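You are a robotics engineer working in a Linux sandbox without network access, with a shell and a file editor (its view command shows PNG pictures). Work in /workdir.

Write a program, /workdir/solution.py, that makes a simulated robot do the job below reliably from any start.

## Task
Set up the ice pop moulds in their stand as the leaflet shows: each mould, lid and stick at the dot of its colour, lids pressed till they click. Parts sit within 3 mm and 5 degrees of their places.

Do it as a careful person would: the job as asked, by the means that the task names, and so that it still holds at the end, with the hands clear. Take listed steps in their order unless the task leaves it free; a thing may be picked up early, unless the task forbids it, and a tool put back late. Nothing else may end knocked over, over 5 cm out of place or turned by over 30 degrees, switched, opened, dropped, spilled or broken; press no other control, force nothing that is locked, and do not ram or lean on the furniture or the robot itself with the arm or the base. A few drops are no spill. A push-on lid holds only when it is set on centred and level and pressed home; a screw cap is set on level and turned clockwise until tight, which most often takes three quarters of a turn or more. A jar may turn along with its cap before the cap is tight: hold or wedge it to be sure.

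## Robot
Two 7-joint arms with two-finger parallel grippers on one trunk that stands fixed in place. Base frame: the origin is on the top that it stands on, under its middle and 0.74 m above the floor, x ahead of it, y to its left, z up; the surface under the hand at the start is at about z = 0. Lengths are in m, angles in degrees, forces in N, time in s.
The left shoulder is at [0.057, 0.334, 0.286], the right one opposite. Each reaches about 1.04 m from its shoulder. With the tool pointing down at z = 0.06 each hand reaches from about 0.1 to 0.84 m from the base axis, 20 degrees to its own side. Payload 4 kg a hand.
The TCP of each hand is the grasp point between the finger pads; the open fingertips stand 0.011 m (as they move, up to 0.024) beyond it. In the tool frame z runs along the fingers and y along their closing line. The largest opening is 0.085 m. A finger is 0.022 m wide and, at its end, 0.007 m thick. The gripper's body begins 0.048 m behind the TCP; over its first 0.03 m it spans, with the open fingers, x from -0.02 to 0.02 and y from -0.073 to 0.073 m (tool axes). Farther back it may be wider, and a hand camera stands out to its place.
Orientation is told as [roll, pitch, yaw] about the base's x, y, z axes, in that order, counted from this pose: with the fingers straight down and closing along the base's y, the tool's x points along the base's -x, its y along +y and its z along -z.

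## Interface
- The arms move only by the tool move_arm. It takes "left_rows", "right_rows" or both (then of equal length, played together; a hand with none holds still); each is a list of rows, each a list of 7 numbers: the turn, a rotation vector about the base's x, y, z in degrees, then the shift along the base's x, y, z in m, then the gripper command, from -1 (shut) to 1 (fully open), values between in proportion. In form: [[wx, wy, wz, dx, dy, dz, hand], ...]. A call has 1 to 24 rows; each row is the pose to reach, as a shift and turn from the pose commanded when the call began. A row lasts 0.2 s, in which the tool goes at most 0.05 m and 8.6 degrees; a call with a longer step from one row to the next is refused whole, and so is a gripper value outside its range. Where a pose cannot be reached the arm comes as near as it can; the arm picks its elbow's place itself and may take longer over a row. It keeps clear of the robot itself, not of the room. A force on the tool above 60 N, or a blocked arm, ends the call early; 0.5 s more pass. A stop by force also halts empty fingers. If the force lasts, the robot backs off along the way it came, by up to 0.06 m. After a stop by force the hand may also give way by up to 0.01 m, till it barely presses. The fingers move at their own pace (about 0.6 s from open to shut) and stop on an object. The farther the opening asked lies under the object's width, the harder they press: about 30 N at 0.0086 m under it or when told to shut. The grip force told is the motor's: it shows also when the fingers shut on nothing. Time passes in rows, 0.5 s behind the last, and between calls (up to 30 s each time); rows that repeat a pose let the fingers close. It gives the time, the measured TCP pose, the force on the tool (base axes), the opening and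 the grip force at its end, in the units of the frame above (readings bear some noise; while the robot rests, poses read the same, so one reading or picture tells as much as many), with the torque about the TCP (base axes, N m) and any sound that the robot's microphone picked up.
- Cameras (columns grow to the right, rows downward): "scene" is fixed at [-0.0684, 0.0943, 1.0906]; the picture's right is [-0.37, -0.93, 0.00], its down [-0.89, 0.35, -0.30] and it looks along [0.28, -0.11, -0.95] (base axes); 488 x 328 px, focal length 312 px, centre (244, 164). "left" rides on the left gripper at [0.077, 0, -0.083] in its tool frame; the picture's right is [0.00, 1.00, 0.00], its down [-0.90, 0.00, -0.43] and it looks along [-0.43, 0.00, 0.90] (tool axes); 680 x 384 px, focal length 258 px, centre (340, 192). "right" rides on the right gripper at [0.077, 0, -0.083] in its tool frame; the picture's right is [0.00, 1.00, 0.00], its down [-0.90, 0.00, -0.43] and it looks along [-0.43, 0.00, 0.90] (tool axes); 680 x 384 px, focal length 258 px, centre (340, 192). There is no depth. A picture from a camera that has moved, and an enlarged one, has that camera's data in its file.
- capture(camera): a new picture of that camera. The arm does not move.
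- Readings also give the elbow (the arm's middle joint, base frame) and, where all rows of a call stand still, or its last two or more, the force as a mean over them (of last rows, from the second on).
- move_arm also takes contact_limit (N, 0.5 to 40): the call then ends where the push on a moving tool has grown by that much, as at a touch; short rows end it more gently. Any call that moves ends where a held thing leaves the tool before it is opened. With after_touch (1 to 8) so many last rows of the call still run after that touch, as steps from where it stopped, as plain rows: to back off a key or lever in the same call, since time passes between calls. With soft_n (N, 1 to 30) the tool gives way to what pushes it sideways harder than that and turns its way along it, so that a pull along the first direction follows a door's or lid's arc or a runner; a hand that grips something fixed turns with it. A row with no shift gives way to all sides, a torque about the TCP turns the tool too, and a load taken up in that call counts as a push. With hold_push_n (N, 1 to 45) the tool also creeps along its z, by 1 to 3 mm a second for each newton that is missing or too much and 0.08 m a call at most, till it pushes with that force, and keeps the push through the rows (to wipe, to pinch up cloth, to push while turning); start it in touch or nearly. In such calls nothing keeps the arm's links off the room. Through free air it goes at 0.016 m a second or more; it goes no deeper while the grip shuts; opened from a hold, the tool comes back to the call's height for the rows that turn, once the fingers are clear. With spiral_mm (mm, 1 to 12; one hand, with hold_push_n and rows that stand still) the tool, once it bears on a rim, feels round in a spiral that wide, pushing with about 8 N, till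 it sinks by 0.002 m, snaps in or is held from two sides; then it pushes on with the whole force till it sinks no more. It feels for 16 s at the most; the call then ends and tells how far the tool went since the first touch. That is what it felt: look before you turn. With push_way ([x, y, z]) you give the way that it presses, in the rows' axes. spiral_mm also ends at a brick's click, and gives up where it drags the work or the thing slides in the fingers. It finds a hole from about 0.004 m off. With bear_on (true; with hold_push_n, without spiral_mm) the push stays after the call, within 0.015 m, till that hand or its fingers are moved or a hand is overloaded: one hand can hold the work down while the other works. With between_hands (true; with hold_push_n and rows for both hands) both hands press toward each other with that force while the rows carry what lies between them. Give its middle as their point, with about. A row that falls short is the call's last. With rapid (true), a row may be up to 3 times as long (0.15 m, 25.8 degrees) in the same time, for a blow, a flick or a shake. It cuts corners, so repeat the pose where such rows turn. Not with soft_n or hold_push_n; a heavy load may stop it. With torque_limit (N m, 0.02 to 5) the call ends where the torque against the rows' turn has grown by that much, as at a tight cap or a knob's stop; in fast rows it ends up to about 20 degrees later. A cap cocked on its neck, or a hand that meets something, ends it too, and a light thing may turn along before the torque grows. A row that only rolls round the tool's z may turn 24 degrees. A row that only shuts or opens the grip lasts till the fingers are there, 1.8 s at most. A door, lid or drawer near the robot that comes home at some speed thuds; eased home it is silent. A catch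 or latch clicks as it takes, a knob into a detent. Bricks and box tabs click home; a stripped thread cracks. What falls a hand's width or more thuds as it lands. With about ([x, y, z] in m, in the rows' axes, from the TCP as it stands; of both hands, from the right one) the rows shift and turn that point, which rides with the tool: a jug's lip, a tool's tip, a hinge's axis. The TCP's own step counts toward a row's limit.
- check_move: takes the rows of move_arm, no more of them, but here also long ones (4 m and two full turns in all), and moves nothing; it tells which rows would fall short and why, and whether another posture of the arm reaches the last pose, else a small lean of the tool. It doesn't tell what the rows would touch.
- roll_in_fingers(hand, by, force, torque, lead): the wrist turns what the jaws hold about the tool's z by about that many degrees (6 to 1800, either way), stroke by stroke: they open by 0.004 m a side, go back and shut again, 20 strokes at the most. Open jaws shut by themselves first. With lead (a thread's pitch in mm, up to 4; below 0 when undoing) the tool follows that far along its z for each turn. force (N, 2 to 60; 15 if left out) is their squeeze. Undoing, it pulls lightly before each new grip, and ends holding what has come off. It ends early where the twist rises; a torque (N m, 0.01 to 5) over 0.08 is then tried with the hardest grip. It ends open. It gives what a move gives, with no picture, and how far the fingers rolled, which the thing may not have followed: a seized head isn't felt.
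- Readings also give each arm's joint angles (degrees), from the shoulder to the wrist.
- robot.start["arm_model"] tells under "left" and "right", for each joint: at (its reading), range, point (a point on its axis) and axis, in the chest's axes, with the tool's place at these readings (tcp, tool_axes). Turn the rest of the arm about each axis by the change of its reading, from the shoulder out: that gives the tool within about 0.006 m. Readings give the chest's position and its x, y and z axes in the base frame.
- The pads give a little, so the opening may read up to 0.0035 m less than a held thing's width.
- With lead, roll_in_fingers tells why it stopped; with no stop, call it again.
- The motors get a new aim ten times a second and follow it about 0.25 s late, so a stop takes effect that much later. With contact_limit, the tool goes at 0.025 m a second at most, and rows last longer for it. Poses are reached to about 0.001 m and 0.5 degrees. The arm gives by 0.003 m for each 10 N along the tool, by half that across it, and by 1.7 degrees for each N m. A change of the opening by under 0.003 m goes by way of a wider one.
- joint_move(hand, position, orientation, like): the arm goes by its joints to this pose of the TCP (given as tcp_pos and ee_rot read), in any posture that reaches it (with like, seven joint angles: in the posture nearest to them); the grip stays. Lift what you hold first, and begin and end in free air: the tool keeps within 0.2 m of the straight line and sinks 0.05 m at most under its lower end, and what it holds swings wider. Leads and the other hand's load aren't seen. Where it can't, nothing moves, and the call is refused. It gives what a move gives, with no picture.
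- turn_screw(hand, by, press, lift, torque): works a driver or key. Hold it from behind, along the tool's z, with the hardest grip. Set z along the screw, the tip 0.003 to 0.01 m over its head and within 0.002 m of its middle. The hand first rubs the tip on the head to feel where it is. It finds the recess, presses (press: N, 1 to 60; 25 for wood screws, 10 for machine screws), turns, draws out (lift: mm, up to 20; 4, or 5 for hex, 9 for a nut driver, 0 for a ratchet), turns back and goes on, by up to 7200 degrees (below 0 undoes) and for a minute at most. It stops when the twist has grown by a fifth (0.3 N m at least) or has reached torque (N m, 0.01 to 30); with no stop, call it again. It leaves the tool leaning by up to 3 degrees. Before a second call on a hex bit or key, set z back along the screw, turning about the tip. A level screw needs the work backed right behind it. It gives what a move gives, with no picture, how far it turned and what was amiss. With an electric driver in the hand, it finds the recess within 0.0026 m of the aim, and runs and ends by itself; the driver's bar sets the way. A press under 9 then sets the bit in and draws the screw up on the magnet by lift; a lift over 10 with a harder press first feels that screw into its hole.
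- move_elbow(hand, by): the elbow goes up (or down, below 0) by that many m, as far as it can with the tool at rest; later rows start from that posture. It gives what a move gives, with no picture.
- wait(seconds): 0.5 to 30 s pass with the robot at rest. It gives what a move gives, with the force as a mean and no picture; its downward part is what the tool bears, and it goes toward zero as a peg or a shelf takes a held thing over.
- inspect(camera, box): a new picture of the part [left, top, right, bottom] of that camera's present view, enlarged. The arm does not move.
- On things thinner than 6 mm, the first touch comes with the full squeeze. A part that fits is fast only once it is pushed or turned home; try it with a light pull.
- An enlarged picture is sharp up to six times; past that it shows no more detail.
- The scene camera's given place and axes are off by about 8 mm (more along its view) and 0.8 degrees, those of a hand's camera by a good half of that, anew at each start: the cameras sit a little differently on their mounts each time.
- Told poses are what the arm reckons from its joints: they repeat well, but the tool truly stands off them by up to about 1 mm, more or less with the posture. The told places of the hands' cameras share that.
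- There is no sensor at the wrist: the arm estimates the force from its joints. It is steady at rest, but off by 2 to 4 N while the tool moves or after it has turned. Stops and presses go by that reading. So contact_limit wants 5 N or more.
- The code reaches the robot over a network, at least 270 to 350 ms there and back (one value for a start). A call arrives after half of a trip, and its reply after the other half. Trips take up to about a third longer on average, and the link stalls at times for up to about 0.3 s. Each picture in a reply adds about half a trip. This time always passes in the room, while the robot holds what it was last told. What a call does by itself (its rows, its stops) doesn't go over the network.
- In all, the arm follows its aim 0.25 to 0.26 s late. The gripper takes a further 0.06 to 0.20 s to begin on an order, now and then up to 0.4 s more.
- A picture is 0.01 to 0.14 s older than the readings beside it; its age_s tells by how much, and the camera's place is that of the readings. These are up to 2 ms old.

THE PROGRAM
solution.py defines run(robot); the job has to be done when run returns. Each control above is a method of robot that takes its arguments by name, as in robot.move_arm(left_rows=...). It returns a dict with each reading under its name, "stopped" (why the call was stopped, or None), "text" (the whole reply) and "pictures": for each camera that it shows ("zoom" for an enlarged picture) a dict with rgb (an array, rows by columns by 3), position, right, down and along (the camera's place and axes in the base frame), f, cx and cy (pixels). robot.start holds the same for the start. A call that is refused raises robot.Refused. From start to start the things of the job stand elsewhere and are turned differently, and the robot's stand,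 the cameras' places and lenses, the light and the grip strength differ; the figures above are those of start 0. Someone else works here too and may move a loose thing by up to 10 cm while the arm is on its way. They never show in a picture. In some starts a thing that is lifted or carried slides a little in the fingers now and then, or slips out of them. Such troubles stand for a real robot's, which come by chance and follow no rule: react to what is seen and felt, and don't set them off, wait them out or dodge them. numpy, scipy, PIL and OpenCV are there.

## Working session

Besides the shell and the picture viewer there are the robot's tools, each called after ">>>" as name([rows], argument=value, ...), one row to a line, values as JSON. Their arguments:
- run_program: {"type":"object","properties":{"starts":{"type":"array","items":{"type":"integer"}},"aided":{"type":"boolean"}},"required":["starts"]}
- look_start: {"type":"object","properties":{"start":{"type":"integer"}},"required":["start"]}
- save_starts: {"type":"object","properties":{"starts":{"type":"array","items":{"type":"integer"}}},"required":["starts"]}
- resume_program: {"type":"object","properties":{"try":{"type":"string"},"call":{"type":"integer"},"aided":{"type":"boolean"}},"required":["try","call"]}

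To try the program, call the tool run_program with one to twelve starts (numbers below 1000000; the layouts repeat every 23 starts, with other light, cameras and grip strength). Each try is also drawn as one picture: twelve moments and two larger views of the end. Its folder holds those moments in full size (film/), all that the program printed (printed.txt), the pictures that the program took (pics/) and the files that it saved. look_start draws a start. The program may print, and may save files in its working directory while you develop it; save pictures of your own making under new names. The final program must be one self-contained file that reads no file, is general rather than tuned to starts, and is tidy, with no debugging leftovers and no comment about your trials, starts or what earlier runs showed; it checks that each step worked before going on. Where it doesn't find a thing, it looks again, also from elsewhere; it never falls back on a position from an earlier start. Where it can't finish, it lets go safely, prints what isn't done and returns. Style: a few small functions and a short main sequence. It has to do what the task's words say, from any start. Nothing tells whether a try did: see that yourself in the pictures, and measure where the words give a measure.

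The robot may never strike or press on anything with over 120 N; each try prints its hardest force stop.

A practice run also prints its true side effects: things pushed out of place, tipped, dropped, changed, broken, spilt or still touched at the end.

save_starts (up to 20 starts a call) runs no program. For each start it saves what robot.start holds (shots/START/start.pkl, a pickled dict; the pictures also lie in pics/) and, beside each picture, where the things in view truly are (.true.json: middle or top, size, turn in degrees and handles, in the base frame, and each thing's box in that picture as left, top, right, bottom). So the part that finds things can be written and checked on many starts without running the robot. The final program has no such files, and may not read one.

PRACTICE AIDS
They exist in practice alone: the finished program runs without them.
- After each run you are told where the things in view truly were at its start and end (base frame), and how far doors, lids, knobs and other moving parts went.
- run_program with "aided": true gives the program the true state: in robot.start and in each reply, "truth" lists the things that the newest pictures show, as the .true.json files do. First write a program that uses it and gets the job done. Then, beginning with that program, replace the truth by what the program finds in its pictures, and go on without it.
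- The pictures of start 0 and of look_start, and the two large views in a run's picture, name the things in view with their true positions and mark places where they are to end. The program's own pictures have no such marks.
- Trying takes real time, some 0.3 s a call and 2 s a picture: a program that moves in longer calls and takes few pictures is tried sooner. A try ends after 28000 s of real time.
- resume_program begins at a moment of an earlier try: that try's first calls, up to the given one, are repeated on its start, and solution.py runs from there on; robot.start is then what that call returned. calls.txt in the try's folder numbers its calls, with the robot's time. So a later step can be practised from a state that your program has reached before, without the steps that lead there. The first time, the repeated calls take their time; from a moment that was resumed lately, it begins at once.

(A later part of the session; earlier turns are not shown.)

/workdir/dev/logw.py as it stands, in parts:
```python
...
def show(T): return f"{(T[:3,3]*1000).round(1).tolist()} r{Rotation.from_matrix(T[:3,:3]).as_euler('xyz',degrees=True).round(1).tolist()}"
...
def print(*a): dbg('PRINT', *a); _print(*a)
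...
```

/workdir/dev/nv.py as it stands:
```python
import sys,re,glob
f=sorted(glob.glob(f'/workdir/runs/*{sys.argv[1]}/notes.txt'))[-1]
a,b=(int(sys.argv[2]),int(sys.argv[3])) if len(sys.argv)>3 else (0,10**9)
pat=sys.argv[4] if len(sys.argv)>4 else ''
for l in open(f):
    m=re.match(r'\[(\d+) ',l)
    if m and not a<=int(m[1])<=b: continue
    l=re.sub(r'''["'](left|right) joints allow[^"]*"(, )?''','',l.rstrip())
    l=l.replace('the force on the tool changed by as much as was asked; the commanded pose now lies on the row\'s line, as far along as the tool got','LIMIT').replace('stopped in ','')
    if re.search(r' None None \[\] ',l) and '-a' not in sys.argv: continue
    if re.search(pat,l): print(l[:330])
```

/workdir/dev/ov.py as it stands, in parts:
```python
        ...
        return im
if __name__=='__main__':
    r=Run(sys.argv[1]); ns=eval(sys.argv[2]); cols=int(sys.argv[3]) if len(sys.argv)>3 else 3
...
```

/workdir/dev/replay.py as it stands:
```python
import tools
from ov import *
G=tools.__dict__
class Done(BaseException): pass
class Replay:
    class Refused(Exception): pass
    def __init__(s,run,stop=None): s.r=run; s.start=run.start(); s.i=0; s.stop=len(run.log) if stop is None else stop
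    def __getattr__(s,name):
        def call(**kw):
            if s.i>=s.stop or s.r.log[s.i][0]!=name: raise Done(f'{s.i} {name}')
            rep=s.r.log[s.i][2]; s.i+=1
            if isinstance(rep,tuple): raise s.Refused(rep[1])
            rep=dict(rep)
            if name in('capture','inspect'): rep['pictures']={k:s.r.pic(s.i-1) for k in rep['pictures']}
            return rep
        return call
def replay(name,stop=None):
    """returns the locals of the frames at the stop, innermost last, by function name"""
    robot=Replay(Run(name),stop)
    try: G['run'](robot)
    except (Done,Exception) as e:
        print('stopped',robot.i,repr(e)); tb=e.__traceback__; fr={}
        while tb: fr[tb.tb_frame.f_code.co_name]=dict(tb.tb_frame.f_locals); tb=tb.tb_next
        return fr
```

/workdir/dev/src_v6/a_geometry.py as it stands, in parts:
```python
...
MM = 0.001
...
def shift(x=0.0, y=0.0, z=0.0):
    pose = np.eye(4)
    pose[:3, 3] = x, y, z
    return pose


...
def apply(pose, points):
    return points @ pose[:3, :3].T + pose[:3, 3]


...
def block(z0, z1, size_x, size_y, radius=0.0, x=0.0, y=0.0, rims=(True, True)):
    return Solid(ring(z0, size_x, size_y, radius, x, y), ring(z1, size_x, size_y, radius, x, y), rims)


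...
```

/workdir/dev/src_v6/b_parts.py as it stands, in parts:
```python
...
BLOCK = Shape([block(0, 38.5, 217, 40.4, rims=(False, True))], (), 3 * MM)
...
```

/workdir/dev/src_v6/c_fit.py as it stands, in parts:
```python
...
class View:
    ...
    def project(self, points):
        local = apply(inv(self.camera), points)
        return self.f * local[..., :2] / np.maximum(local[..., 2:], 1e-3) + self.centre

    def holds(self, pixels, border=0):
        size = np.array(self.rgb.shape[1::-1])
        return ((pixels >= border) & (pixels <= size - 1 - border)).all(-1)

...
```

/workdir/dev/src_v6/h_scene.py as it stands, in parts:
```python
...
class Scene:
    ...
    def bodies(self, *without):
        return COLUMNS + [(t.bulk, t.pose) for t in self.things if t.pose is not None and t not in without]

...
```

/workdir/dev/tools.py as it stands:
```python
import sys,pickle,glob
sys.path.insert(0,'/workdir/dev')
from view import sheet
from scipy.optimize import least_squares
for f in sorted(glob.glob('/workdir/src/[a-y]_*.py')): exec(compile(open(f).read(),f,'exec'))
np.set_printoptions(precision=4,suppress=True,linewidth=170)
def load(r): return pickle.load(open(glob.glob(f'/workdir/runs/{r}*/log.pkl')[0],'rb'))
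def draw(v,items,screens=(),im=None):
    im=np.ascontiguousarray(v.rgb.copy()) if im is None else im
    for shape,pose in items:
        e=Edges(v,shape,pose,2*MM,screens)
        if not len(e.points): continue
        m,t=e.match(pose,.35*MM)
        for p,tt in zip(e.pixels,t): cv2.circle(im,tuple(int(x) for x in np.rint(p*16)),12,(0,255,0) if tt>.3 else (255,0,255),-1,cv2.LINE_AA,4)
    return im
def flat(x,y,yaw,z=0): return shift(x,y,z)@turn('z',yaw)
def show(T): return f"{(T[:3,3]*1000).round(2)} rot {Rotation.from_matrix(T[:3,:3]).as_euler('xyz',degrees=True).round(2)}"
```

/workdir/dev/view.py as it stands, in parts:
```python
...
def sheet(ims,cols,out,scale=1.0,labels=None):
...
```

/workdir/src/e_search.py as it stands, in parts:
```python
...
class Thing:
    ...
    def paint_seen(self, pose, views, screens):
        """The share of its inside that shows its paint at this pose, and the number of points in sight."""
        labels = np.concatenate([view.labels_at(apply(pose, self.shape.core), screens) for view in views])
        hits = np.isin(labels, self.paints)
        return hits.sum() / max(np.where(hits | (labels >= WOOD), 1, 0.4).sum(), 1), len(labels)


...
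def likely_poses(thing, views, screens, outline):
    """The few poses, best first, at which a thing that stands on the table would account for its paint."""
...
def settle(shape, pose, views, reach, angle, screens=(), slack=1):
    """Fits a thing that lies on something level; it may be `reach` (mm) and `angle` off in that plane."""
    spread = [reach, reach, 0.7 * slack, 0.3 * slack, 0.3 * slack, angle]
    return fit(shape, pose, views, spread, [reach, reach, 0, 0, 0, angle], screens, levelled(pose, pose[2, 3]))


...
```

>>> run_program(starts=[245,246,247,248,249,250,251,252,253,254,255,256])

```text
start 245: the program ran to its end; ended at 910 s after 478 calls; force stops 0; side effects: none; picture: runs/027_start245/film.png
truly, at the start (base frame, m): mould stand middle [0.424, -0.205, 0.043], turned -161.0 degrees; slotted plate middle [0.453, 0.006, 0.005], turned 0.0 degrees; red mould middle [0.222, -0.014, 0.042], turned -106.0 degrees; red stick middle [0.779, 0.031, 0.06], turned -34.0 degrees; orange mould middle [0.194, -0.212, 0.042], turned 166.0 degrees; orange stick middle [0.718, 0.072, 0.06], turned -34.0 degrees; yellow mould middle [0.116, -0.115, 0.042], turned -109.0 degrees; yellow stick middle [0.807, 0.011, 0.06], turned -34.0 degrees; green mould middle [0.2, -0.118, 0.042], turned -38.0 degrees; green stick middle [0.657, 0.114, 0.06], turned -34.0 degrees; blue mould middle [0.234, 0.042, 0.042], turned 92.0 degrees; blue stick middle [0.748, 0.052, 0.06], turned -34.0 degrees; purple mould middle [0.047, -0.231, 0.042], turned -88.0 degrees; purple stick middle [0.687, 0.093, 0.06], turned -34.0 degrees; red lid middle [0.746, -0.194, 0.011], turned -69.0 degrees; orange lid middle [0.864, -0.104, 0.011], turned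 171.0 degrees
truly, at the end (base frame, m): mould stand middle [0.424, -0.205, 0.043], turned -161.0 degrees; slotted plate middle [0.425, -0.21, 0.079], turned 19.0 degrees; red mould middle [0.534, -0.173, 0.053], turned -161.0 degrees; red stick middle [0.535, -0.172, 0.092], turned -162.0 degrees; orange mould middle [0.491, -0.187, 0.053], turned -161.0 degrees; orange stick middle [0.492, -0.187, 0.092], turned 20.0 degrees; yellow mould middle [0.447, -0.202, 0.053], turned -162.0 degrees; yellow stick middle [0.447, -0.201, 0.092], turned -162.0 degrees; green mould middle [0.403, -0.217, 0.053], turned -161.0 degrees; green stick middle [0.403, -0.218, 0.092], turned -162.0 degrees; blue mould middle [0.36, -0.233, 0.053], turned 19.0 degrees; blue stick middle [0.361, -0.233, 0.092], turned -163.0 degrees; purple mould middle [0.317, -0.247, 0.053], turned -161.0 degrees; purple stick middle [0.317, -0.247, 0.092], turned -161.0 degrees; red lid middle [0.534, -0.173, 0.1], turned -162.0 degrees; orange lid middle [0.491, -0.187, 0.1], turned 20.0 degrees
All parts are in place.
t 910 real 1795 cpu 64 calls 478

start 246: the program ran to its end; ended at 899 s after 490 calls; force stops 0; side effects: none; picture: runs/027_start246/film.png
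truly, at the start (base frame, m): mould stand middle [0.263, -0.08, 0.043], turned 89.0 degrees; slotted plate middle [0.404, -0.104, 0.005], turned -88.0 degrees; red mould middle [0.417, 0.148, 0.042], turned 88.0 degrees; red stick middle [0.419, -0.482, 0.06], turned -97.0 degrees; orange mould middle [0.103, 0.169, 0.042], turned -68.0 degrees; orange stick middle [0.427, -0.408, 0.06], turned -97.0 degrees; yellow mould middle [0.242, 0.336, 0.042], turned 10.0 degrees; yellow stick middle [0.414, -0.516, 0.06], turned -97.0 degrees; green mould middle [0.197, 0.184, 0.042], turned -5.0 degrees; green stick middle [0.436, -0.335, 0.06], turned -97.0 degrees; blue mould middle [0.289, 0.157, 0.042], turned 177.0 degrees; blue stick middle [0.423, -0.445, 0.06], turned -97.0 degrees; purple stick middle [0.432, -0.371, 0.06], turned -97.0 degrees; red lid middle [0.038, -0.244, 0.011], turned -64.0 degrees; orange lid middle [0.349, -0.446, 0.011], turned 146.0 degrees; yellow lid middle [0.187, -0.323, 0.011], turned 157.0 degrees
truly, at the end (base frame, m): mould stand middle [0.263, -0.08, 0.043], turned 89.0 degrees; slotted plate middle [0.259, -0.079, 0.079], turned -91.0 degrees; red mould middle [0.257, -0.194, 0.053], turned 89.0 degrees; red stick middle [0.257, -0.194, 0.092], turned -90.0 degrees; orange mould middle [0.259, -0.148, 0.053], turned 89.0 degrees; orange stick middle [0.259, -0.147, 0.092], turned -90.0 degrees; yellow mould middle [0.259, -0.103, 0.053], turned 90.0 degrees; yellow stick middle [0.26, -0.103, 0.092], turned -90.0 degrees; green mould middle [0.26, -0.056, 0.053], turned 90.0 degrees; green stick middle [0.26, -0.056, 0.092], turned -90.0 degrees; blue mould middle [0.26, -0.011, 0.053], turned 90.0 degrees; blue stick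 middle [0.261, -0.01, 0.092], turned -90.0 degrees; purple mould middle [0.26, 0.035, 0.053], turned 90.0 degrees; purple stick middle [0.26, 0.035, 0.092], turned -90.0 degrees; red lid middle [0.257, -0.194, 0.1], turned -91.0 degrees; orange lid middle [0.259, -0.148, 0.1], turned -91.0 degrees
red lid: there is no clear way for the left hand
All parts are in place.
t 899 real 1843 cpu 62 calls 490

start 247: the program ran to its end; ended at 790 s after 457 calls; force stops 0; side effects: none; picture: runs/027_start247/film.png
truly, at the start (base frame, m): mould stand middle [0.271, -0.135, 0.043], turned -89.0 degrees; slotted plate middle [0.435, -0.156, 0.005], turned -94.0 degrees; red mould middle [0.357, 0.137, 0.042], turned 162.0 degrees; red stick middle [0.454, -0.505, 0.06], turned -110.0 degrees; orange mould middle [0.138, -0.022, 0.042], turned 152.0 degrees; orange stick middle [0.479, -0.435, 0.06], turned -110.0 degrees; yellow mould middle [0.401, 0.217, 0.042], turned 147.0 degrees; yellow stick middle [0.442, -0.537, 0.06], turned -110.0 degrees; green mould middle [0.149, 0.099, 0.042], turned -157.0 degrees; green stick middle [0.504, -0.365, 0.06], turned -110.0 degrees; blue mould middle [0.281, 0.142, 0.042], turned 65.0 degrees; blue stick middle [0.467, -0.47, 0.06], turned -110.0 degrees; purple mould middle [0.203, 0.196, 0.042], turned -114.0 degrees; purple stick middle [0.492, -0.4, 0.06], turned -110.0 degrees; red lid middle [0.269, -0.411, 0.011], turned 34.0 degrees; orange lid middle [0.297, -0.502, 0.011], turned 121.0 degrees
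truly, at the end (base frame, m): mould stand middle [0.271, -0.135, 0.043], turned -89.0 degrees; slotted plate middle [0.274, -0.135, 0.079], turned -89.0 degrees; red mould middle [0.271, -0.021, 0.053], turned 91.0 degrees; red stick middle [0.272, -0.021, 0.092], turned -89.0 degrees; orange mould middle [0.273, -0.066, 0.053], turned 91.0 degrees; orange stick middle [0.273, -0.066, 0.092], turned -89.0 degrees; yellow mould middle [0.274, -0.112, 0.053], turned 91.0 degrees; yellow stick middle [0.274, -0.113, 0.092], turned -89.0 degrees; green mould middle [0.274, -0.158, 0.053], turned -89.0 degrees; green stick middle [0.274, -0.158, 0.092], turned -89.0 degrees; blue mould middle [0.276, -0.204, 0.053], turned 92.0 degrees; blue stick middle [0.275, -0.204, 0.092], turned -88.0 degrees; purple mould middle [0.277, -0.249, 0.053], turned -88.0 degrees; purple stick middle [0.277, -0.249, 0.092], turned -88.0 degrees; red lid middle [0.271, -0.021, 0.1], turned 92.0 degrees; orange lid middle [0.273, -0.066, 0.1], turned 91.0 degrees
All parts are in place.
t 790 real 1551 cpu 47 calls 457

start 248: the program ran to its end; ended at 829 s after 463 calls; force stops 0; side effects: none; picture: runs/027_start248/film.png
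truly, at the start (base frame, m): mould stand middle [0.269, -0.143, 0.043], turned -85.0 degrees; slotted plate middle [0.392, -0.123, 0.005], turned -89.0 degrees; red mould middle [0.246, 0.07, 0.042], turned -74.0 degrees; red stick middle [0.405, -0.51, 0.06], turned -98.0 degrees; orange mould middle [0.083, 0.046, 0.042], turned -154.0 degrees; orange stick middle [0.415, -0.437, 0.06], turned -98.0 degrees; yellow mould middle [0.462, 0.157, 0.042], turned 123.0 degrees; yellow stick middle [0.401, -0.544, 0.06], turned -98.0 degrees; green mould middle [0.218, 0.168, 0.042], turned -53.0 degrees; green stick middle [0.425, -0.364, 0.06], turned -98.0 degrees; blue mould middle [0.386, 0.193, 0.042], turned -71.0 degrees; blue stick middle [0.41, -0.474, 0.06], turned -98.0 degrees; purple mould middle [0.19, 0.239, 0.042], turned 6.0 degrees; purple stick middle [0.42, -0.4, 0.06], turned -98.0 degrees; red lid middle [0.218, -0.388, 0.011], turned -109.0 degrees; orange lid middle [0.268, -0.48, 0.011], turned 91.0 degrees
truly, at the end (base frame, m): mould stand middle [0.269, -0.143, 0.043], turned -85.0 degrees; slotted plate middle [0.273, -0.142, 0.079], turned -85.0 degrees; red mould middle [0.263, -0.029, 0.053], turned -85.0 degrees; yellow mould middle [0.27, -0.119, 0.053], turned 95.0 degrees; green mould middle [0.275, -0.165, 0.053], turned -85.0 degrees; blue mould middle [0.279, -0.211, 0.053], turned -84.0 degrees; blue stick middle [0.279, -0.211, 0.092], turned -85.0 degrees; purple mould middle [0.284, -0.256, 0.053], turned 96.0 degrees; purple stick middle [0.284, -0.256, 0.092], turned -85.0 degrees; red lid middle [0.263, -0.029, 0.1], turned -85.0 degrees; orange lid middle [0.266, -0.074, 0.1], turned -85.0 degrees; yellow lid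 middle [0.27, -0.119, 0.1], turned -84.0 degrees; blue lid middle [0.279, -0.211, 0.1], turned -84.0 degrees; purple lid middle [0.284, -0.256, 0.1], turned 95.0 degrees
All parts are in place.
t 829 real 1625 cpu 49 calls 463

start 249: the program ran to its end; ended at 1117 s after 591 calls; force stops 0; side effects: none; picture: runs/027_start249/film.png
truly, at the start (base frame, m): mould stand middle [0.215, 0.172, 0.043], turned -82.0 degrees; slotted plate middle [0.361, 0.176, 0.005], turned -86.0 degrees; red mould middle [0.301, 0.403, 0.042], turned 156.0 degrees; red stick middle [0.435, -0.219, 0.06], turned -84.0 degrees; orange mould middle [0.228, 0.442, 0.042], turned 44.0 degrees; orange stick middle [0.427, -0.145, 0.06], turned -84.0 degrees; yellow mould middle [0.414, 0.557, 0.042], turned -168.0 degrees; yellow stick middle [0.439, -0.253, 0.06], turned -84.0 degrees; green mould middle [0.268, 0.551, 0.042], turned 120.0 degrees; green stick middle [0.418, -0.072, 0.06], turned -84.0 degrees; blue mould middle [0.332, 0.488, 0.042], turned 8.0 degrees; blue stick middle [0.431, -0.182, 0.06], turned -84.0 degrees; purple mould middle [0.169, 0.627, 0.042], turned 97.0 degrees; purple stick middle [0.422, -0.108, 0.06], turned -84.0 degrees; orange lid middle [0.309, -0.242, 0.011], turned -137.0 degrees; yellow lid middle [0.193, -0.043, 0.011], turned -88.0 degrees
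truly, at the end (base frame, m): mould stand middle [0.215, 0.172, 0.043], turned -82.0 degrees; slotted plate middle [0.219, 0.172, 0.079], turned -82.0 degrees; red mould middle [0.203, 0.287, 0.053], turned 98.0 degrees; red stick middle [0.204, 0.287, 0.092], turned 98.0 degrees; orange mould middle [0.21, 0.241, 0.053], turned -82.0 degrees; orange stick middle [0.211, 0.241, 0.092], turned -82.0 degrees; yellow mould middle [0.216, 0.196, 0.053], turned -82.0 degrees; yellow stick middle [0.216, 0.196, 0.092], turned 98.0 degrees; green mould middle [0.222, 0.15, 0.053], turned -82.0 degrees; green stick middle [0.223, 0.15, 0.092], turned -82.0 degrees; blue mould middle [0.228, 0.105, 0.053], turned -82.0 degrees; blue stick middle [0.229, 0.105, 0.092], turned -82.0 degrees; purple mould middle [0.236, 0.058, 0.053], turned -82.0 degrees; purple stick middle [0.236, 0.059, 0.092], turned -83.0 degrees; red lid middle [0.203, 0.287, 0.1], turned -83.0 degrees; orange lid middle [0.21, 0.241, 0.1], turned -82.0 degrees
yellow mould: it is not between the fingers
yellow mould: the fingers don't come to bear on it
All parts are in place.
t 1117 real 2158 cpu 98 calls 591

start 250: the program ran to its end; ended at 877 s after 464 calls; force stops 0; side effects: none; picture: runs/027_start250/film.png
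truly, at the start (base frame, m): mould stand middle [0.25, -0.032, 0.043], turned -89.0 degrees; slotted plate middle [0.429, -0.006, 0.005], turned -86.0 degrees; red mould middle [0.4, 0.248, 0.042], turned 175.0 degrees; red stick middle [0.445, -0.427, 0.06], turned -81.0 degrees; orange mould middle [0.121, 0.066, 0.042], turned 92.0 degrees; orange stick middle [0.433, -0.354, 0.06], turned -81.0 degrees; yellow mould middle [0.488, 0.251, 0.042], turned -91.0 degrees; yellow stick middle [0.451, -0.461, 0.06], turned -81.0 degrees; green mould middle [0.099, 0.187, 0.042], turned -155.0 degrees; green stick middle [0.421, -0.281, 0.06], turned -81.0 degrees; blue mould middle [0.321, 0.228, 0.042], turned 96.0 degrees; blue stick middle [0.439, -0.391, 0.06], turned -81.0 degrees; purple mould middle [0.257, 0.32, 0.042], turned -120.0 degrees; purple stick middle [0.427, -0.318, 0.06], turned -81.0 degrees; red lid middle [0.229, -0.281, 0.011], turned 87.0 degrees; orange lid middle [0.288, -0.398, 0.011], turned -55.0 degrees
truly, at the end (base frame, m): mould stand middle [0.25, -0.032, 0.043], turned -89.0 degrees; slotted plate middle [0.253, -0.031, 0.079], turned -89.0 degrees; red stick middle [0.253, 0.084, 0.092], turned -90.0 degrees; orange stick middle [0.252, 0.037, 0.092], turned -90.0 degrees; yellow stick middle [0.253, -0.009, 0.092], turned -90.0 degrees; green mould middle [0.253, -0.055, 0.053], turned 91.0 degrees; green stick middle [0.253, -0.054, 0.092], turned -89.0 degrees; blue mould middle [0.254, -0.1, 0.053], turned 90.0 degrees; blue stick middle [0.254, -0.1, 0.092], turned -90.0 degrees; purple mould middle [0.254, -0.146, 0.053], turned -89.0 degrees; purple stick middle [0.254, -0.146, 0.092], turned -89.0 degrees; green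 lid middle [0.253, -0.055, 0.1], turned -89.0 degrees; blue lid middle [0.254, -0.1, 0.1], turned -90.0 degrees; purple lid middle [0.254, -0.146, 0.1], turned -89.0 degrees
All parts are in place.
t 877 real 1703 cpu 48 calls 464

start 251: the program ran to its end; ended at 3845 s after 1921 calls; force stops 0; side effects: none; picture: runs/027_start251/film.png
truly, at the start (base frame, m): mould stand middle [0.28, -0.142, 0.043], turned -84.0 degrees; slotted plate middle [0.39, -0.13, 0.005], turned -90.0 degrees; red mould middle [0.307, 0.091, 0.042], turned 27.0 degrees; red stick middle [0.45, -0.516, 0.06], turned -80.0 degrees; orange mould middle [0.142, 0.024, 0.042], turned -61.0 degrees; orange stick middle [0.438, -0.443, 0.06], turned -80.0 degrees; yellow mould middle [0.366, 0.263, 0.042], turned 25.0 degrees; yellow stick middle [0.456, -0.549, 0.06], turned -80.0 degrees; green mould middle [0.143, 0.126, 0.042], turned -166.0 degrees; green stick middle [0.425, -0.37, 0.06], turned -80.0 degrees; blue mould middle [0.228, 0.125, 0.042], turned 136.0 degrees; blue stick middle [0.444, -0.479, 0.06], turned -80.0 degrees; purple mould middle [0.075, 0.209, 0.042], turned -111.0 degrees; purple stick middle [0.432, -0.406, 0.06], turned -80.0 degrees; orange lid middle [0.355, -0.54, 0.011], turned -65.0 degrees; purple lid middle [0.347, -0.378, 0.011], turned -81.0 degrees
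truly, at the end (base frame, m): mould stand middle [0.28, -0.142, 0.043], turned -84.0 degrees; slotted plate middle [0.283, -0.141, 0.079], turned -84.0 degrees; red mould middle [0.272, -0.027, 0.053], turned 96.0 degrees; red stick middle [0.273, -0.027, 0.092], turned -84.0 degrees; orange mould middle [0.277, -0.073, 0.053], turned -84.0 degrees; orange stick middle [0.277, -0.073, 0.092], turned -85.0 degrees; yellow mould middle [0.28, -0.118, 0.053], turned 96.0 degrees; yellow stick middle [0.457, -0.55, 0.06], turned -80.0 degrees; green mould middle [0.286, -0.164, 0.053], turned -84.0 degrees; green stick middle [0.287, -0.163, 0.092], turned -84.0 degrees; blue mould middle [0.29, -0.211, 0.053], turned 96.0 degrees; blue stick middle [0.29, -0.211, 0.092], turned -85.0 degrees; purple mould middle [0.294, -0.257, 0.053], turned -84.0 degrees; purple stick middle [0.295, -0.257, 0.092], turned -85.0 degrees; red lid middle [0.272, -0.027, 0.1], turned -85.0 degrees; orange lid middle [0.277, -0.073, 0.1], turned 96.0 degrees
purple mould: it is not between the fingers
orange stick: it is not to be seen
yellow stick: it is not to be seen
yellow stick: it is not to be seen
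Not in place: yellow stick
t 3845 real 5576 cpu 571 calls 1921

start 252: the program ran to its end; ended at 889 s after 490 calls; force stops 0; side effects: none; picture: runs/027_start252/film.png
truly, at the start (base frame, m): mould stand middle [0.22, 0.083, 0.043], turned -95.0 degrees; slotted plate middle [0.392, 0.034, 0.005], turned -90.0 degrees; red mould middle [0.3, 0.307, 0.042], turned 129.0 degrees; red stick middle [0.409, -0.32, 0.06], turned -90.0 degrees; orange mould middle [0.114, 0.232, 0.042], turned -172.0 degrees; orange stick middle [0.409, -0.246, 0.06], turned -90.0 degrees; yellow mould middle [0.378, 0.449, 0.042], turned 140.0 degrees; yellow stick middle [0.409, -0.354, 0.06], turned -90.0 degrees; green mould middle [0.2, 0.401, 0.042], turned -126.0 degrees; green stick middle [0.41, -0.172, 0.06], turned -90.0 degrees; blue mould middle [0.398, 0.292, 0.042], turned 20.0 degrees; blue stick middle [0.409, -0.283, 0.06], turned -90.0 degrees; purple mould middle [0.281, 0.465, 0.042], turned 176.0 degrees; purple stick middle [0.41, -0.209, 0.06], turned -90.0 degrees; red lid middle [0.096, -0.16, 0.011], turned 107.0 degrees; orange lid middle [0.319, -0.308, 0.011], turned 38.0 degrees
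truly, at the end (base frame, m): mould stand middle [0.22, 0.083, 0.043], turned -95.0 degrees; slotted plate middle [0.224, 0.083, 0.079], turned -95.0 degrees; red mould middle [0.234, 0.198, 0.053], turned 85.0 degrees; red stick middle [0.235, 0.198, 0.092], turned -95.0 degrees; orange mould middle [0.23, 0.152, 0.053], turned -95.0 degrees; orange stick middle [0.23, 0.151, 0.092], turned -95.0 degrees; yellow mould middle [0.226, 0.107, 0.053], turned 85.0 degrees; green mould middle [0.222, 0.061, 0.053], turned 85.0 degrees; blue mould middle [0.218, 0.014, 0.053], turned -95.0 degrees; blue stick middle [0.217, 0.015, 0.092], turned -95.0 degrees; purple mould middle [0.214, -0.031, 0.053], turned 85.0 degrees; purple stick middle [0.214, -0.03, 0.092], turned -96.0 degrees; red lid middle [0.234, 0.198, 0.1], turned 85.0 degrees; orange lid middle [0.23, 0.152, 0.1], turned 85.0 degrees; yellow lid middle [0.226, 0.107, 0.1], turned 85.0 degrees; green lid middle [0.222, 0.061, 0.1], turned 85.0 degrees
purple mould: it is not between the fingers
All parts are in place.
t 889 real 1683 cpu 52 calls 490

start 253: the program ran to its end; ended at 918 s after 498 calls; force stops 0; side effects: none; picture: runs/027_start253/film.png
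truly, at the start (base frame, m): mould stand middle [0.278, -0.103, 0.043], turned -93.0 degrees; slotted plate middle [0.396, -0.109, 0.005], turned -86.0 degrees; red mould middle [0.348, 0.111, 0.042], turned -174.0 degrees; red stick middle [0.463, -0.512, 0.06], turned -86.0 degrees; orange mould middle [0.267, 0.164, 0.042], turned 15.0 degrees; orange stick middle [0.458, -0.438, 0.06], turned -86.0 degrees; yellow mould middle [0.348, 0.281, 0.042], turned -107.0 degrees; yellow stick middle [0.466, -0.546, 0.06], turned -86.0 degrees; green mould middle [0.101, 0.127, 0.042], turned 60.0 degrees; green stick middle [0.452, -0.365, 0.06], turned -86.0 degrees; blue mould middle [0.433, 0.174, 0.042], turned -145.0 degrees; blue stick middle [0.46, -0.475, 0.06], turned -86.0 degrees; purple mould middle [0.195, 0.234, 0.042], turned 128.0 degrees; purple stick middle [0.455, -0.402, 0.06], turned -86.0 degrees; red lid middle [0.235, -0.488, 0.011], turned 80.0 degrees; orange lid middle [0.378, -0.505, 0.011], turned -59.0 degrees
truly, at the end (base frame, m): mould stand middle [0.278, -0.103, 0.043], turned -93.0 degrees; slotted plate middle [0.282, -0.103, 0.079], turned -93.0 degrees; red mould middle [0.287, 0.013, 0.053], turned 87.0 degrees; orange mould middle [0.284, -0.034, 0.053], turned -93.0 degrees; orange stick middle [0.284, -0.034, 0.092], turned -92.0 degrees; yellow mould middle [0.283, -0.081, 0.053], turned 87.0 degrees; yellow stick middle [0.283, -0.08, 0.092], turned -93.0 degrees; green mould middle [0.281, -0.126, 0.053], turned 87.0 degrees; green stick middle [0.281, -0.126, 0.092], turned -92.0 degrees; blue mould middle [0.278, -0.171, 0.053], turned -93.0 degrees; blue stick middle [0.278, -0.171, 0.092], turned -92.0 degrees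; purple mould middle [0.276, -0.217, 0.053], turned -93.0 degrees; purple stick middle [0.276, -0.217, 0.092], turned -93.0 degrees; red lid middle [0.287, 0.013, 0.1], turned 88.0 degrees; orange lid middle [0.284, -0.034, 0.1], turned 88.0 degrees; yellow lid middle [0.283, -0.081, 0.1], turned 87.0 degrees
red mould: it is not between the fingers
All parts are in place.
t 918 real 1762 cpu 53 calls 498

start 254: the program ran to its end; ended at 966 s after 535 calls; force stops 0; side effects: none; picture: runs/027_start254/film.png
truly, at the start (base frame, m): mould stand middle [0.275, -0.011, 0.043], turned -93.0 degrees; slotted plate middle [0.396, -0.028, 0.005], turned -96.0 degrees; red mould middle [0.407, 0.213, 0.042], turned -129.0 degrees; red stick middle [0.429, -0.383, 0.06], turned -104.0 degrees; orange mould middle [0.096, 0.131, 0.042], turned 31.0 degrees; orange stick middle [0.447, -0.311, 0.06], turned -104.0 degrees; yellow mould middle [0.276, 0.413, 0.042], turned 79.0 degrees; yellow stick middle [0.42, -0.416, 0.06], turned -104.0 degrees; green mould middle [0.147, 0.198, 0.042], turned 94.0 degrees; green stick middle [0.465, -0.24, 0.06], turned -104.0 degrees; blue mould middle [0.283, 0.291, 0.042], turned -124.0 degrees; blue stick middle [0.438, -0.347, 0.06], turned -104.0 degrees; purple mould middle [0.166, 0.342, 0.042], turned 72.0 degrees; purple stick middle [0.456, -0.275, 0.06], turned -104.0 degrees; red lid middle [0.153, -0.284, 0.011], turned -113.0 degrees; orange lid middle [0.286, -0.42, 0.011], turned 143.0 degrees
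truly, at the end (base frame, m): mould stand middle [0.275, -0.011, 0.043], turned -93.0 degrees; slotted plate middle [0.278, -0.011, 0.079], turned -93.0 degrees; red mould middle [0.284, 0.105, 0.053], turned 87.0 degrees; orange mould middle [0.282, 0.058, 0.053], turned -93.0 degrees; yellow mould middle [0.28, 0.013, 0.053], turned -93.0 degrees; green mould middle [0.278, -0.033, 0.053], turned -93.0 degrees; blue mould middle [0.275, -0.079, 0.053], turned -93.0 degrees; blue stick middle [0.275, -0.079, 0.092], turned -93.0 degrees; purple mould middle [0.272, -0.125, 0.053], turned 88.0 degrees; purple stick middle [0.272, -0.126, 0.092], turned -92.0 degrees; red lid middle [0.284, 0.105, 0.1], turned -93.0 degrees; orange lid middle [0.282, 0.058, 0.1], turned -93.0 degrees; yellow lid middle [0.28, 0.013, 0.1], turned -94.0 degrees; green lid middle [0.278, -0.033, 0.1], turned -93.0 degrees; blue lid middle [0.275, -0.079, 0.1], turned -93.0 degrees; purple lid middle [0.272, -0.125, 0.1], turned 88.0 degrees
orange mould: it is not between the fingers
All parts are in place.
t 966 real 1931 cpu 68 calls 535

start 255: the program ran to its end; ended at 1117 s after 584 calls; force stops 0; side effects: none; picture: runs/027_start255/film.png
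truly, at the start (base frame, m): mould stand middle [0.264, -0.037, 0.043], turned -85.0 degrees; slotted plate middle [0.39, -0.03, 0.005], turned -90.0 degrees; red mould middle [0.257, 0.175, 0.042], turned -100.0 degrees; red stick middle [0.478, -0.325, 0.06], turned -106.0 degrees; orange mould middle [0.136, 0.147, 0.042], turned -2.0 degrees; orange stick middle [0.499, -0.254, 0.06], turned -106.0 degrees; yellow mould middle [0.338, 0.394, 0.042], turned -90.0 degrees; yellow stick middle [0.469, -0.358, 0.06], turned -106.0 degrees; green stick middle [0.519, -0.183, 0.06], turned -106.0 degrees; blue mould middle [0.344, 0.195, 0.042], turned 10.0 degrees; blue stick middle [0.489, -0.289, 0.06], turned -106.0 degrees; purple mould middle [0.283, 0.331, 0.042], turned -139.0 degrees; purple stick middle [0.509, -0.218, 0.06], turned -106.0 degrees; red lid middle [0.082, -0.221, 0.011], turned -115.0 degrees; orange lid middle [0.206, -0.51, 0.011], turned -102.0 degrees; yellow lid middle [0.248, -0.267, 0.011], turned 166.0 degrees
truly, at the end (base frame, m): mould stand middle [0.264, -0.037, 0.043], turned -85.0 degrees; slotted plate middle [0.268, -0.037, 0.079], turned -85.0 degrees; red stick middle [0.258, 0.077, 0.092], turned -85.0 degrees; orange stick middle [0.26, 0.032, 0.092], turned -83.0 degrees; yellow mould middle [0.266, -0.014, 0.053], turned 94.0 degrees; green stick middle [0.269, -0.059, 0.092], turned -85.0 degrees; blue mould middle [0.275, -0.105, 0.053], turned -85.0 degrees; blue stick middle [0.275, -0.105, 0.092], turned -84.0 degrees; purple mould middle [0.278, -0.152, 0.053], turned 95.0 degrees; purple stick middle [0.278, -0.151, 0.092], turned -85.0 degrees; red lid middle [0.258, 0.077, 0.1], turned 95.0 degrees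; orange lid middle [0.261, 0.032, 0.1], turned -85.0 degrees; yellow lid middle [0.266, -0.014, 0.1], turned -86.0 degrees; green lid middle [0.269, -0.059, 0.1], turned 95.0 degrees; blue lid middle [0.275, -0.105, 0.1], turned -85.0 degrees; purple lid middle [0.278, -0.152, 0.1], turned 95.0 degrees
orange stick: it is not between the fingers
blue stick: it is not between the fingers
All parts are in place.
t 1117 real 2017 cpu 82 calls 584

start 256: the program ran to its end; ended at 923 s after 500 calls; force stops 0; side effects: none; picture: runs/027_start256/film.png
truly, at the start (base frame, m): mould stand middle [0.158, -0.022, 0.043], turned -95.0 degrees; slotted plate middle [0.341, -0.023, 0.005], turned -83.0 degrees; red mould middle [0.355, 0.198, 0.042], turned -9.0 degrees; red stick middle [0.427, -0.4, 0.06], turned -86.0 degrees; orange mould middle [0.266, 0.192, 0.042], turned -167.0 degrees; orange stick middle [0.421, -0.326, 0.06], turned -86.0 degrees; yellow mould middle [0.335, 0.331, 0.042], turned -90.0 degrees; yellow stick middle [0.429, -0.434, 0.06], turned -86.0 degrees; green mould middle [0.198, 0.215, 0.042], turned 85.0 degrees; green stick middle [0.415, -0.252, 0.06], turned -86.0 degrees; blue mould middle [0.496, 0.2, 0.042], turned 44.0 degrees; blue stick middle [0.424, -0.363, 0.06], turned -86.0 degrees; purple mould middle [0.236, 0.275, 0.042], turned -93.0 degrees; purple stick middle [0.418, -0.289, 0.06], turned -86.0 degrees; red lid middle [0.22, -0.299, 0.011], turned -138.0 degrees; orange lid middle [0.253, -0.374, 0.011], turned 7.0 degrees
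truly, at the end (base frame, m): mould stand middle [0.158, -0.022, 0.043], turned -95.0 degrees; slotted plate middle [0.163, -0.022, 0.079], turned -95.0 degrees; red mould middle [0.174, 0.091, 0.053], turned -96.0 degrees; red stick middle [0.175, 0.091, 0.092], turned -96.0 degrees; orange mould middle [0.17, 0.046, 0.053], turned 84.0 degrees; orange stick middle [0.17, 0.046, 0.092], turned -97.0 degrees; yellow mould middle [0.165, 0.0, 0.053], turned 84.0 degrees; yellow stick middle [0.165, 0.0, 0.092], turned -96.0 degrees; green mould middle [0.161, -0.045, 0.053], turned -96.0 degrees; green stick middle [0.161, -0.045, 0.092], turned -96.0 degrees; blue mould middle [0.156, -0.09, 0.053], turned 85.0 degrees; blue stick middle [0.157, -0.09, 0.092], turned -96.0 degrees; purple mould middle [0.151, -0.137, 0.053], turned -96.0 degrees; purple stick middle [0.152, -0.137, 0.092], turned -95.0 degrees; red lid middle [0.174, 0.091, 0.1], turned -95.0 degrees; orange lid middle [0.17, 0.046, 0.1], turned 85.0 degrees
red lid: it is not where it was
All parts are in place.
t 923 real 1911 cpu 60 calls 500
```

```bash
cd /workdir/dev; grep -nE "locate (block|.* stick)|PRINT|review" ../runs/027_start251/notes.txt | cut -c1-170 | head -70
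```

```text
17:[34 t100] locate block [435.9, -439.7, 0.0] r[0.0, 0.0, 99.6]
30:[34 t100] locate red stick None
31:[34 t100] locate orange stick [434.4, -423.8, 5.0] r[0.0, 0.0, 100.0]
32:[34 t100] locate yellow stick None
33:[34 t100] locate green stick [424.3, -380.3, 5.0] r[0.0, 0.0, 100.1]
34:[34 t100] locate blue stick [444.3, -488.2, 5.0] r[0.0, 0.0, 99.6]
35:[34 t100] locate purple stick [431.0, -418.2, 5.0] r[0.0, 0.0, 99.6]
210:[182 t370] PRINT purple mould: it is not between the fingers
212:[196 t406] review v4 missing ['purple mould', 'red stick', 'yellow stick']
218:[214 t441] locate red stick None
223:[229 t469] locate yellow stick None
232:[279 t564] review v8 missing ['yellow stick', 'blue stick']
233:[279 t564] locate yellow stick None
241:[317 t629] locate blue stick None
250:[368 t723] review v12 missing ['orange stick', 'yellow stick', 'green stick', 'blue stick']
251:[368 t723] locate orange stick None
257:[394 t780] locate yellow stick None
263:[420 t823] locate green stick None
268:[433 t842] locate blue stick None
277:[480 t933] review v15 missing ['orange stick', 'yellow stick', 'blue stick']
278:[480 t933] locate orange stick None
284:[508 t992] locate yellow stick None
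292:[547 t1059] locate blue stick None
507:[848 t1628] review v4 missing ['orange stick', 'yellow stick', 'blue stick']
508:[848 t1628] locate orange stick [436.1, -421.8, 5.0] r[0.0, 0.0, 99.6]
509:[848 t1628] locate yellow stick None
517:[884 t1692] locate blue stick None
526:[937 t1800] review v8 missing ['yellow stick', 'blue stick', 'purple stick']
527:[937 t1800] locate yellow stick None
535:[975 t1871] locate blue stick None
543:[1014 t1931] locate purple stick None
551:[1052 t1998] review v12 missing ['orange stick', 'yellow stick', 'blue stick']
552:[1052 t1998] locate orange stick None
556:[1065 t2033] locate yellow stick None
562:[1091 t2074] locate blue stick None
569:[1128 t2144] review v15 missing ['orange stick', 'yellow stick', 'blue stick']
570:[1128 t2144] locate orange stick None
574:[1143 t2187] locate yellow stick None
580:[1169 t2229] locate blue stick None
586:[1195 t2270] PRINT orange stick: it is not to be seen
588:[1207 t2309] review v4 missing ['orange stick', 'yellow stick', 'blue stick']
589:[1207 t2309] locate orange stick [434.2, -423.1, 5.0] r[0.0, 0.0, 99.8]
590:[1207 t2309] locate yellow stick None
598:[1246 t2375] locate blue stick None
608:[1299 t2484] review v8 missing ['yellow stick']
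609:[1299 t2484] locate yellow stick None
618:[1352 t2593] review v12 missing ['orange stick', 'yellow stick']
619:[1352 t2593] locate orange stick None
623:[1365 t2634] locate yellow stick None
630:[1402 t2705] review v15 missing ['orange stick', 'yellow stick']
631:[1402 t2705] locate orange stick None
635:[1417 t2749] locate yellow stick None
641:[1443 t2793] PRINT yellow stick: it is not to be seen
711:[1512 t2926] review v4 missing ['orange stick', 'yellow stick']
712:[1512 t2926] locate orange stick None
720:[1551 t2995] locate yellow stick None
729:[1604 t3113] review v8 missing ['orange stick', 'yellow stick']
730:[1604 t3113] locate orange stick None
735:[1619 t3148] locate yellow stick None
744:[1670 t3249] review v12 missing ['yellow stick']
745:[1670 t3249] locate yellow stick None
752:[1704 t3334] review v15 missing ['yellow stick']
753:[1704 t3334] locate yellow stick None
775:[1760 t3466] review v4 missing ['yellow stick']
776:[1760 t3466] locate yellow stick None
785:[1810 t3573] review v8 missing ['yellow stick']
786:[1810 t3573] locate yellow stick None
795:[1860 t3679] review v12 missing ['yellow stick']
796:[1860 t3679] locate yellow stick None
803:[1894 t3768] review v15 missing ['yellow stick']
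```

```bash
cd /workdir/dev; python3 ov.py 027_start251 "range(1,30)" 3 0.75; python3 nv.py 027_start251 0 32 | cut -c1-160 | head -20
```

```text
[19 t57] fit_pads [0.3, 2.7, -5.0] r[-0.2, -0.4, -0.1] 0.89
```

View /workdir/dev/a.png

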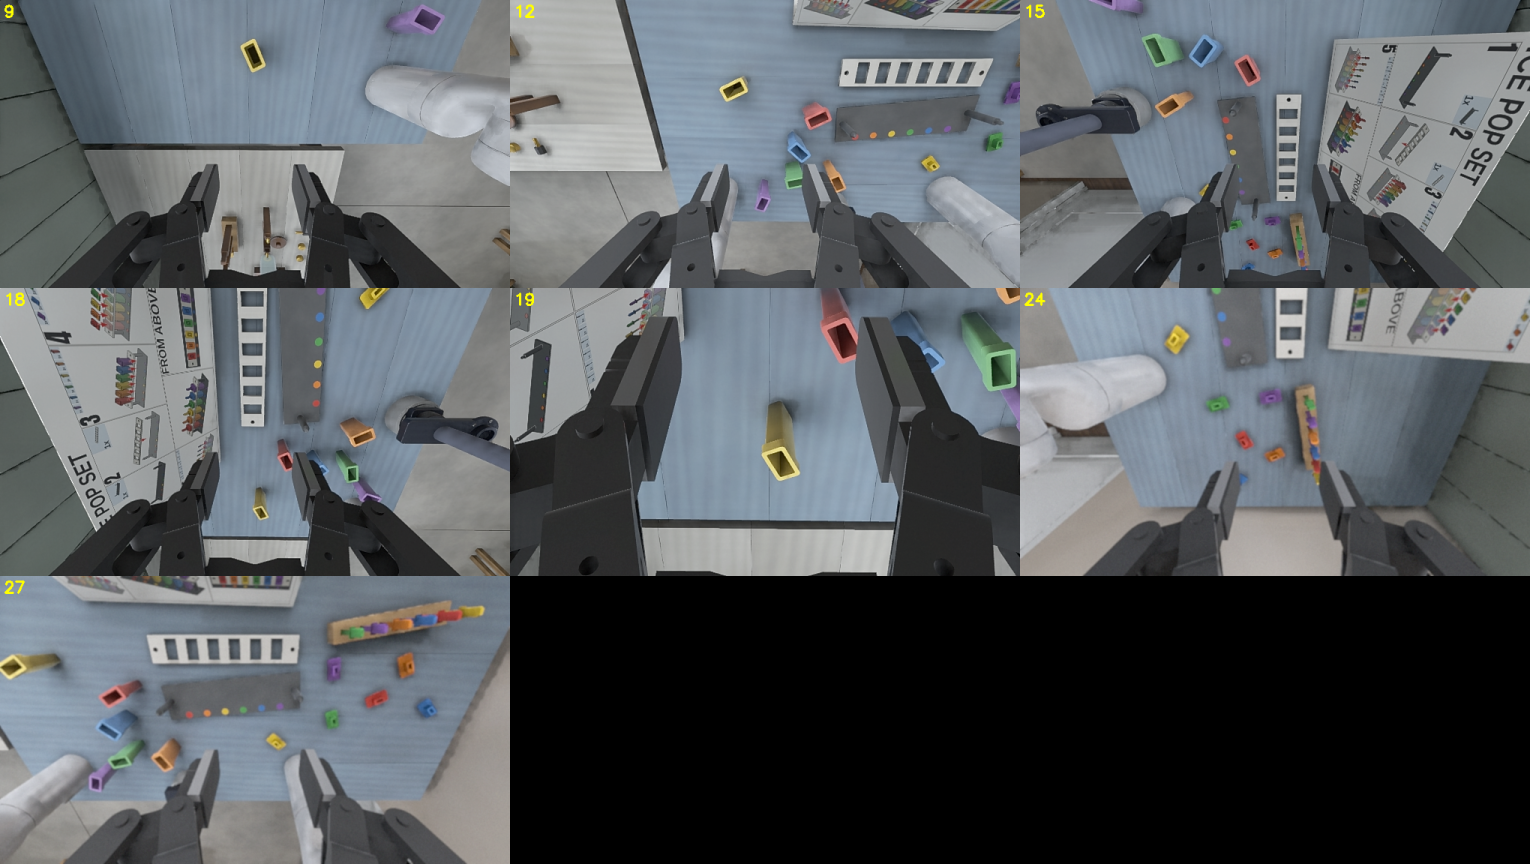

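```bash
cd /workdir/dev; sed -n 1,17p ../runs/027_start251/notes.txt | cut -c1-140; grep -nE "examine .* stick" ../runs/027_start251/notes.txt | cut -c1-170 | head -24; grep -h "locate block" ../runs/02[4-7]*/notes.txt | wc -l; grep -c "locate .* stick None" ../runs/02[2-7]*/notes.txt | grep -v ":0"
```

```text
[19 t57] fit_pads [0.3, 2.7, -5.0] r[-0.2, -0.4, -0.1] 0.89
[34 t100] fit other v1 0.26 d[-3.2, -3.0, 2.9] r[0.7, 0.1, 0.1]
[34 t100] fit other v1 0.32 d[-2.7, -1.5, 4.5] r[-0.0, 0.2, 0.1]
[34 t100] fit other v1 0.31 d[-1.1, -0.9, 0.2] r[-0.1, 0.1, 0.5]
[34 t100] fit other v1 0.79 d[2.0, 2.8, 0.4] r[-0.1, -0.1, -0.2]
[34 t100] fit other v1 0.78 d[2.0, 2.8, -6.6] r[-0.1, -0.1, -0.2]
[34 t100] fit other v1 0.28 d[2.0, 2.6, 4.8] r[0.6, -0.0, -0.2]
[34 t100] fit other v1 0.78 d[-5.0, 2.8, 0.4] r[-0.1, -0.1, -0.2]
[34 t100] fit other v1 0.78 d[-5.0, 2.8, -6.6] r[-0.1, -0.1, -0.2]
[34 t100] fit other v1 0.27 d[-1.7, -3.8, -0.7] r[-0.1, 0.1, -0.1]
[34 t100] fit_pads [-2.4, -0.9, 6.8] r[0.1, -0.2, 0.1] 0.79
[34 t100] locate leaflet [477.3, -62.7, 0.0] r[0.0, 0.0, -91.6]
[34 t100] locate plate [389.5, -129.7, 0.0] r[0.0, 0.0, -90.1]
[34 t100] locate stand [279.4, -141.4, 0.0] r[0.0, 0.0, -84.1]
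[34 t100] calibrate [0.7, 2.0, -4.7] r[-0.6, -0.5, 0.0]
[34 t100] calibrate [-2.3, -1.2, 6.9] r[-0.1, -0.2, 0.3]
[34 t100] locate block [435.9, -439.7, 0.0] r[0.0, 0.0, 99.6]
221:[229 t469] examine red stick guess [450.0, -515.0, 40.0] r[0.0, 0.0, 0.0] -> [448.2, -513.7, 4.9] r[-1.4, 1.3, -80.4]
225:[242 t490] examine yellow stick guess [455.0, -550.0, 40.0] r[0.0, 0.0, 0.0] -> None
227:[255 t510] examine yellow stick guess [425.0, -370.0, -2.0] r[0.0, 0.0, 0.0] -> None
229:[265 t524] examine yellow stick guess [465.0, -605.0, -23.0] r[0.0, 0.0, 0.0] -> None
235:[294 t595] examine yellow stick guess [425.0, -375.0, -2.0] r[0.0, 0.0, 0.0] -> None
237:[307 t612] examine yellow stick guess [455.0, -545.0, 47.0] r[0.0, 0.0, 0.0] -> None
239:[317 t629] examine yellow stick guess [465.0, -600.0, -16.0] r[0.0, 0.0, 0.0] -> None
243:[330 t650] examine blue stick guess [440.0, -475.0, 47.0] r[0.0, 0.0, 0.0] -> None
245:[343 t673] examine blue stick guess [260.0, -210.0, 40.0] r[0.0, 0.0, 0.0] -> None
247:[356 t693] examine blue stick guess [455.0, -520.0, -23.0] r[0.0, 0.0, 0.0] -> None
253:[381 t758] examine orange stick guess [435.0, -445.0, 40.0] r[0.0, 0.0, 0.0] -> None
255:[394 t780] examine orange stick guess [450.0, -515.0, -9.0] r[0.0, 0.0, 0.0] -> None
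259:[407 t802] examine yellow stick guess [455.0, -545.0, 47.0] r[0.0, 0.0, 0.0] -> None
261:[420 t823] examine yellow stick guess [425.0, -370.0, -2.0] r[0.0, 0.0, 0.0] -> None
266:[433 t842] examine green stick guess [425.0, -370.0, 33.0] r[0.0, 0.0, 0.0] -> [423.0, -368.0, 5.2] r[-1.2, 1.5, -79.9]
270:[446 t865] examine blue stick guess [445.0, -480.0, 40.0] r[0.0, 0.0, 0.0] -> None
272:[456 t883] examine blue stick guess [250.0, -610.0, -51.0] r[0.0, 0.0, 0.0] -> None
274:[469 t907] examine blue stick guess [265.0, -210.0, 40.0] r[0.0, 0.0, 0.0] -> None
280:[495 t972] examine orange stick guess [435.0, -445.0, 40.0] r[0.0, 0.0, 0.0] -> None
282:[508 t992] examine orange stick guess [450.0, -515.0, -9.0] r[0.0, 0.0, 0.0] -> None
286:[521 t1016] examine yellow stick guess [425.0, -370.0, -2.0] r[0.0, 0.0, 0.0] -> None
288:[534 t1035] examine yellow stick guess [455.0, -545.0, 47.0] r[0.0, 0.0, 0.0] -> None
290:[547 t1059] examine yellow stick guess [255.0, -120.0, 40.0] r[0.0, 0.0, 0.0] -> None
294:[560 t1083] examine blue stick guess [445.0, -480.0, 40.0] r[0.0, 0.0, 0.0] -> None
36
../runs/022_start201/notes.txt:1
../runs/022_start205/notes.txt:1
../runs/023_start216/notes.txt:1
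../runs/024_start231/notes.txt:1
../runs/025_start106/notes.txt:8
../runs/025_start241/notes.txt:1
../runs/026_start106/notes.txt:2
../runs/027_start251/notes.txt:41
../runs/027_start255/notes.txt:2
```

```bash
cd /workdir/dev; cat > g6.py <<'E'
from replay import *
import copy,os
out={}
class Stop(Exception): pass
def grab(name):
    orig=G['Scene'].locate; got={}
    def loc(s,thing,views):
        if thing is s.block: got.update(scene=s,views=views); raise Stop
        return orig(s,thing,views)
    G['Scene'].locate=loc
    import io,contextlib
    with contextlib.redirect_stdout(io.StringIO()): replay(name)
    G['Scene'].locate=orig
    return got['scene'],got['views']
if __name__=='__main__':
    sc,views=grab(sys.argv[1])
    screens=sc.bodies(sc.block)
    gs=likely_poses(sc.block,views,screens,sc.outline)
    for g in gs:
        print('guess',show(g))
    g=gs[0]
    for d in range(-36,37,6):
        p,share=settle(BLOCK,g@shift(d*MM),views,9.4,5.8,screens)
        print(d,show(p),round(share,2),np.round(sc.block.paint_seen(p,views,screens),2))
    true=flat(.4408,-.4605,99.8)
    ims=[draw(v,[(BLOCK,true)],screens) for v in views]
    crops=[]
    for v,im in zip(views,ims):
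        c=v.project(apply(true,BLOCK.middle))
        if v.holds(c):
            crops.append(cv2.resize(cv2.getRectSubPix(im,(240,160),tuple(map(float,c))),None,fx=2.5,fy=2.5,interpolation=cv2.INTER_CUBIC))
    sheet(crops,3,'/workdir/dev/a.png',1.0,list(range(len(crops))))
E
python3 g6.py 027_start251
```

```text
guess [ 434.8  -442.58    0.  ] rot [ 0.    0.   97.89]
guess [ 430.13 -409.9     0.  ] rot [ 0.    0.   97.89]
guess [ 439.47 -475.26    0.  ] rot [  0.     0.   -82.11]
-36 [ 441.53 -473.19   -0.28] rot [ 0.16  0.3  99.83] 0.58 [  0.53 600.  ]
-30 [ 441.53 -473.15   -0.32] rot [ 0.15  0.27 99.84] 0.59 [  0.53 600.  ]
-24 [ 439.26 -459.21   -1.2 ] rot [ 0.03  0.06 99.8 ] 0.77 [  0.59 600.  ]
-18 [ 439.26 -459.2    -1.2 ] rot [ 0.03  0.06 99.8 ] 0.77 [  0.59 600.  ]
-12 [ 439.27 -459.21   -1.2 ] rot [ 0.03  0.06 99.8 ] 0.77 [  0.59 600.  ]
-6 [ 439.26 -459.21   -1.2 ] rot [ 0.03  0.06 99.8 ] 0.77 [  0.59 600.  ]
0 [ 435.92 -439.62   -1.64] rot [-0.07 -0.17 99.62] 0.5 [  0.64 600.  ]
6 [ 436.6  -443.26   -0.86] rot [-0.06 -0.03 99.67] 0.52 [  0.66 600.  ]
12 [ 435.94 -439.76   -1.64] rot [-0.07 -0.21 99.62] 0.49 [  0.65 600.  ]
18 [ 434.86 -433.53   -0.95] rot [-0.02 -0.27 99.57] 0.51 [  0.64 600.  ]
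24 [ 432.03 -417.29   -0.82] rot [ 0.04 -0.01 99.57] 0.44 [  0.62 606.  ]
30 [ 432.07 -417.45   -0.84] rot [ 0.02  0.01 99.58] 0.45 [  0.61 606.  ]
36 [ 432.05 -417.43   -0.82] rot [ 0.04  0.01 99.58] 0.44 [  0.61 606.  ]
```

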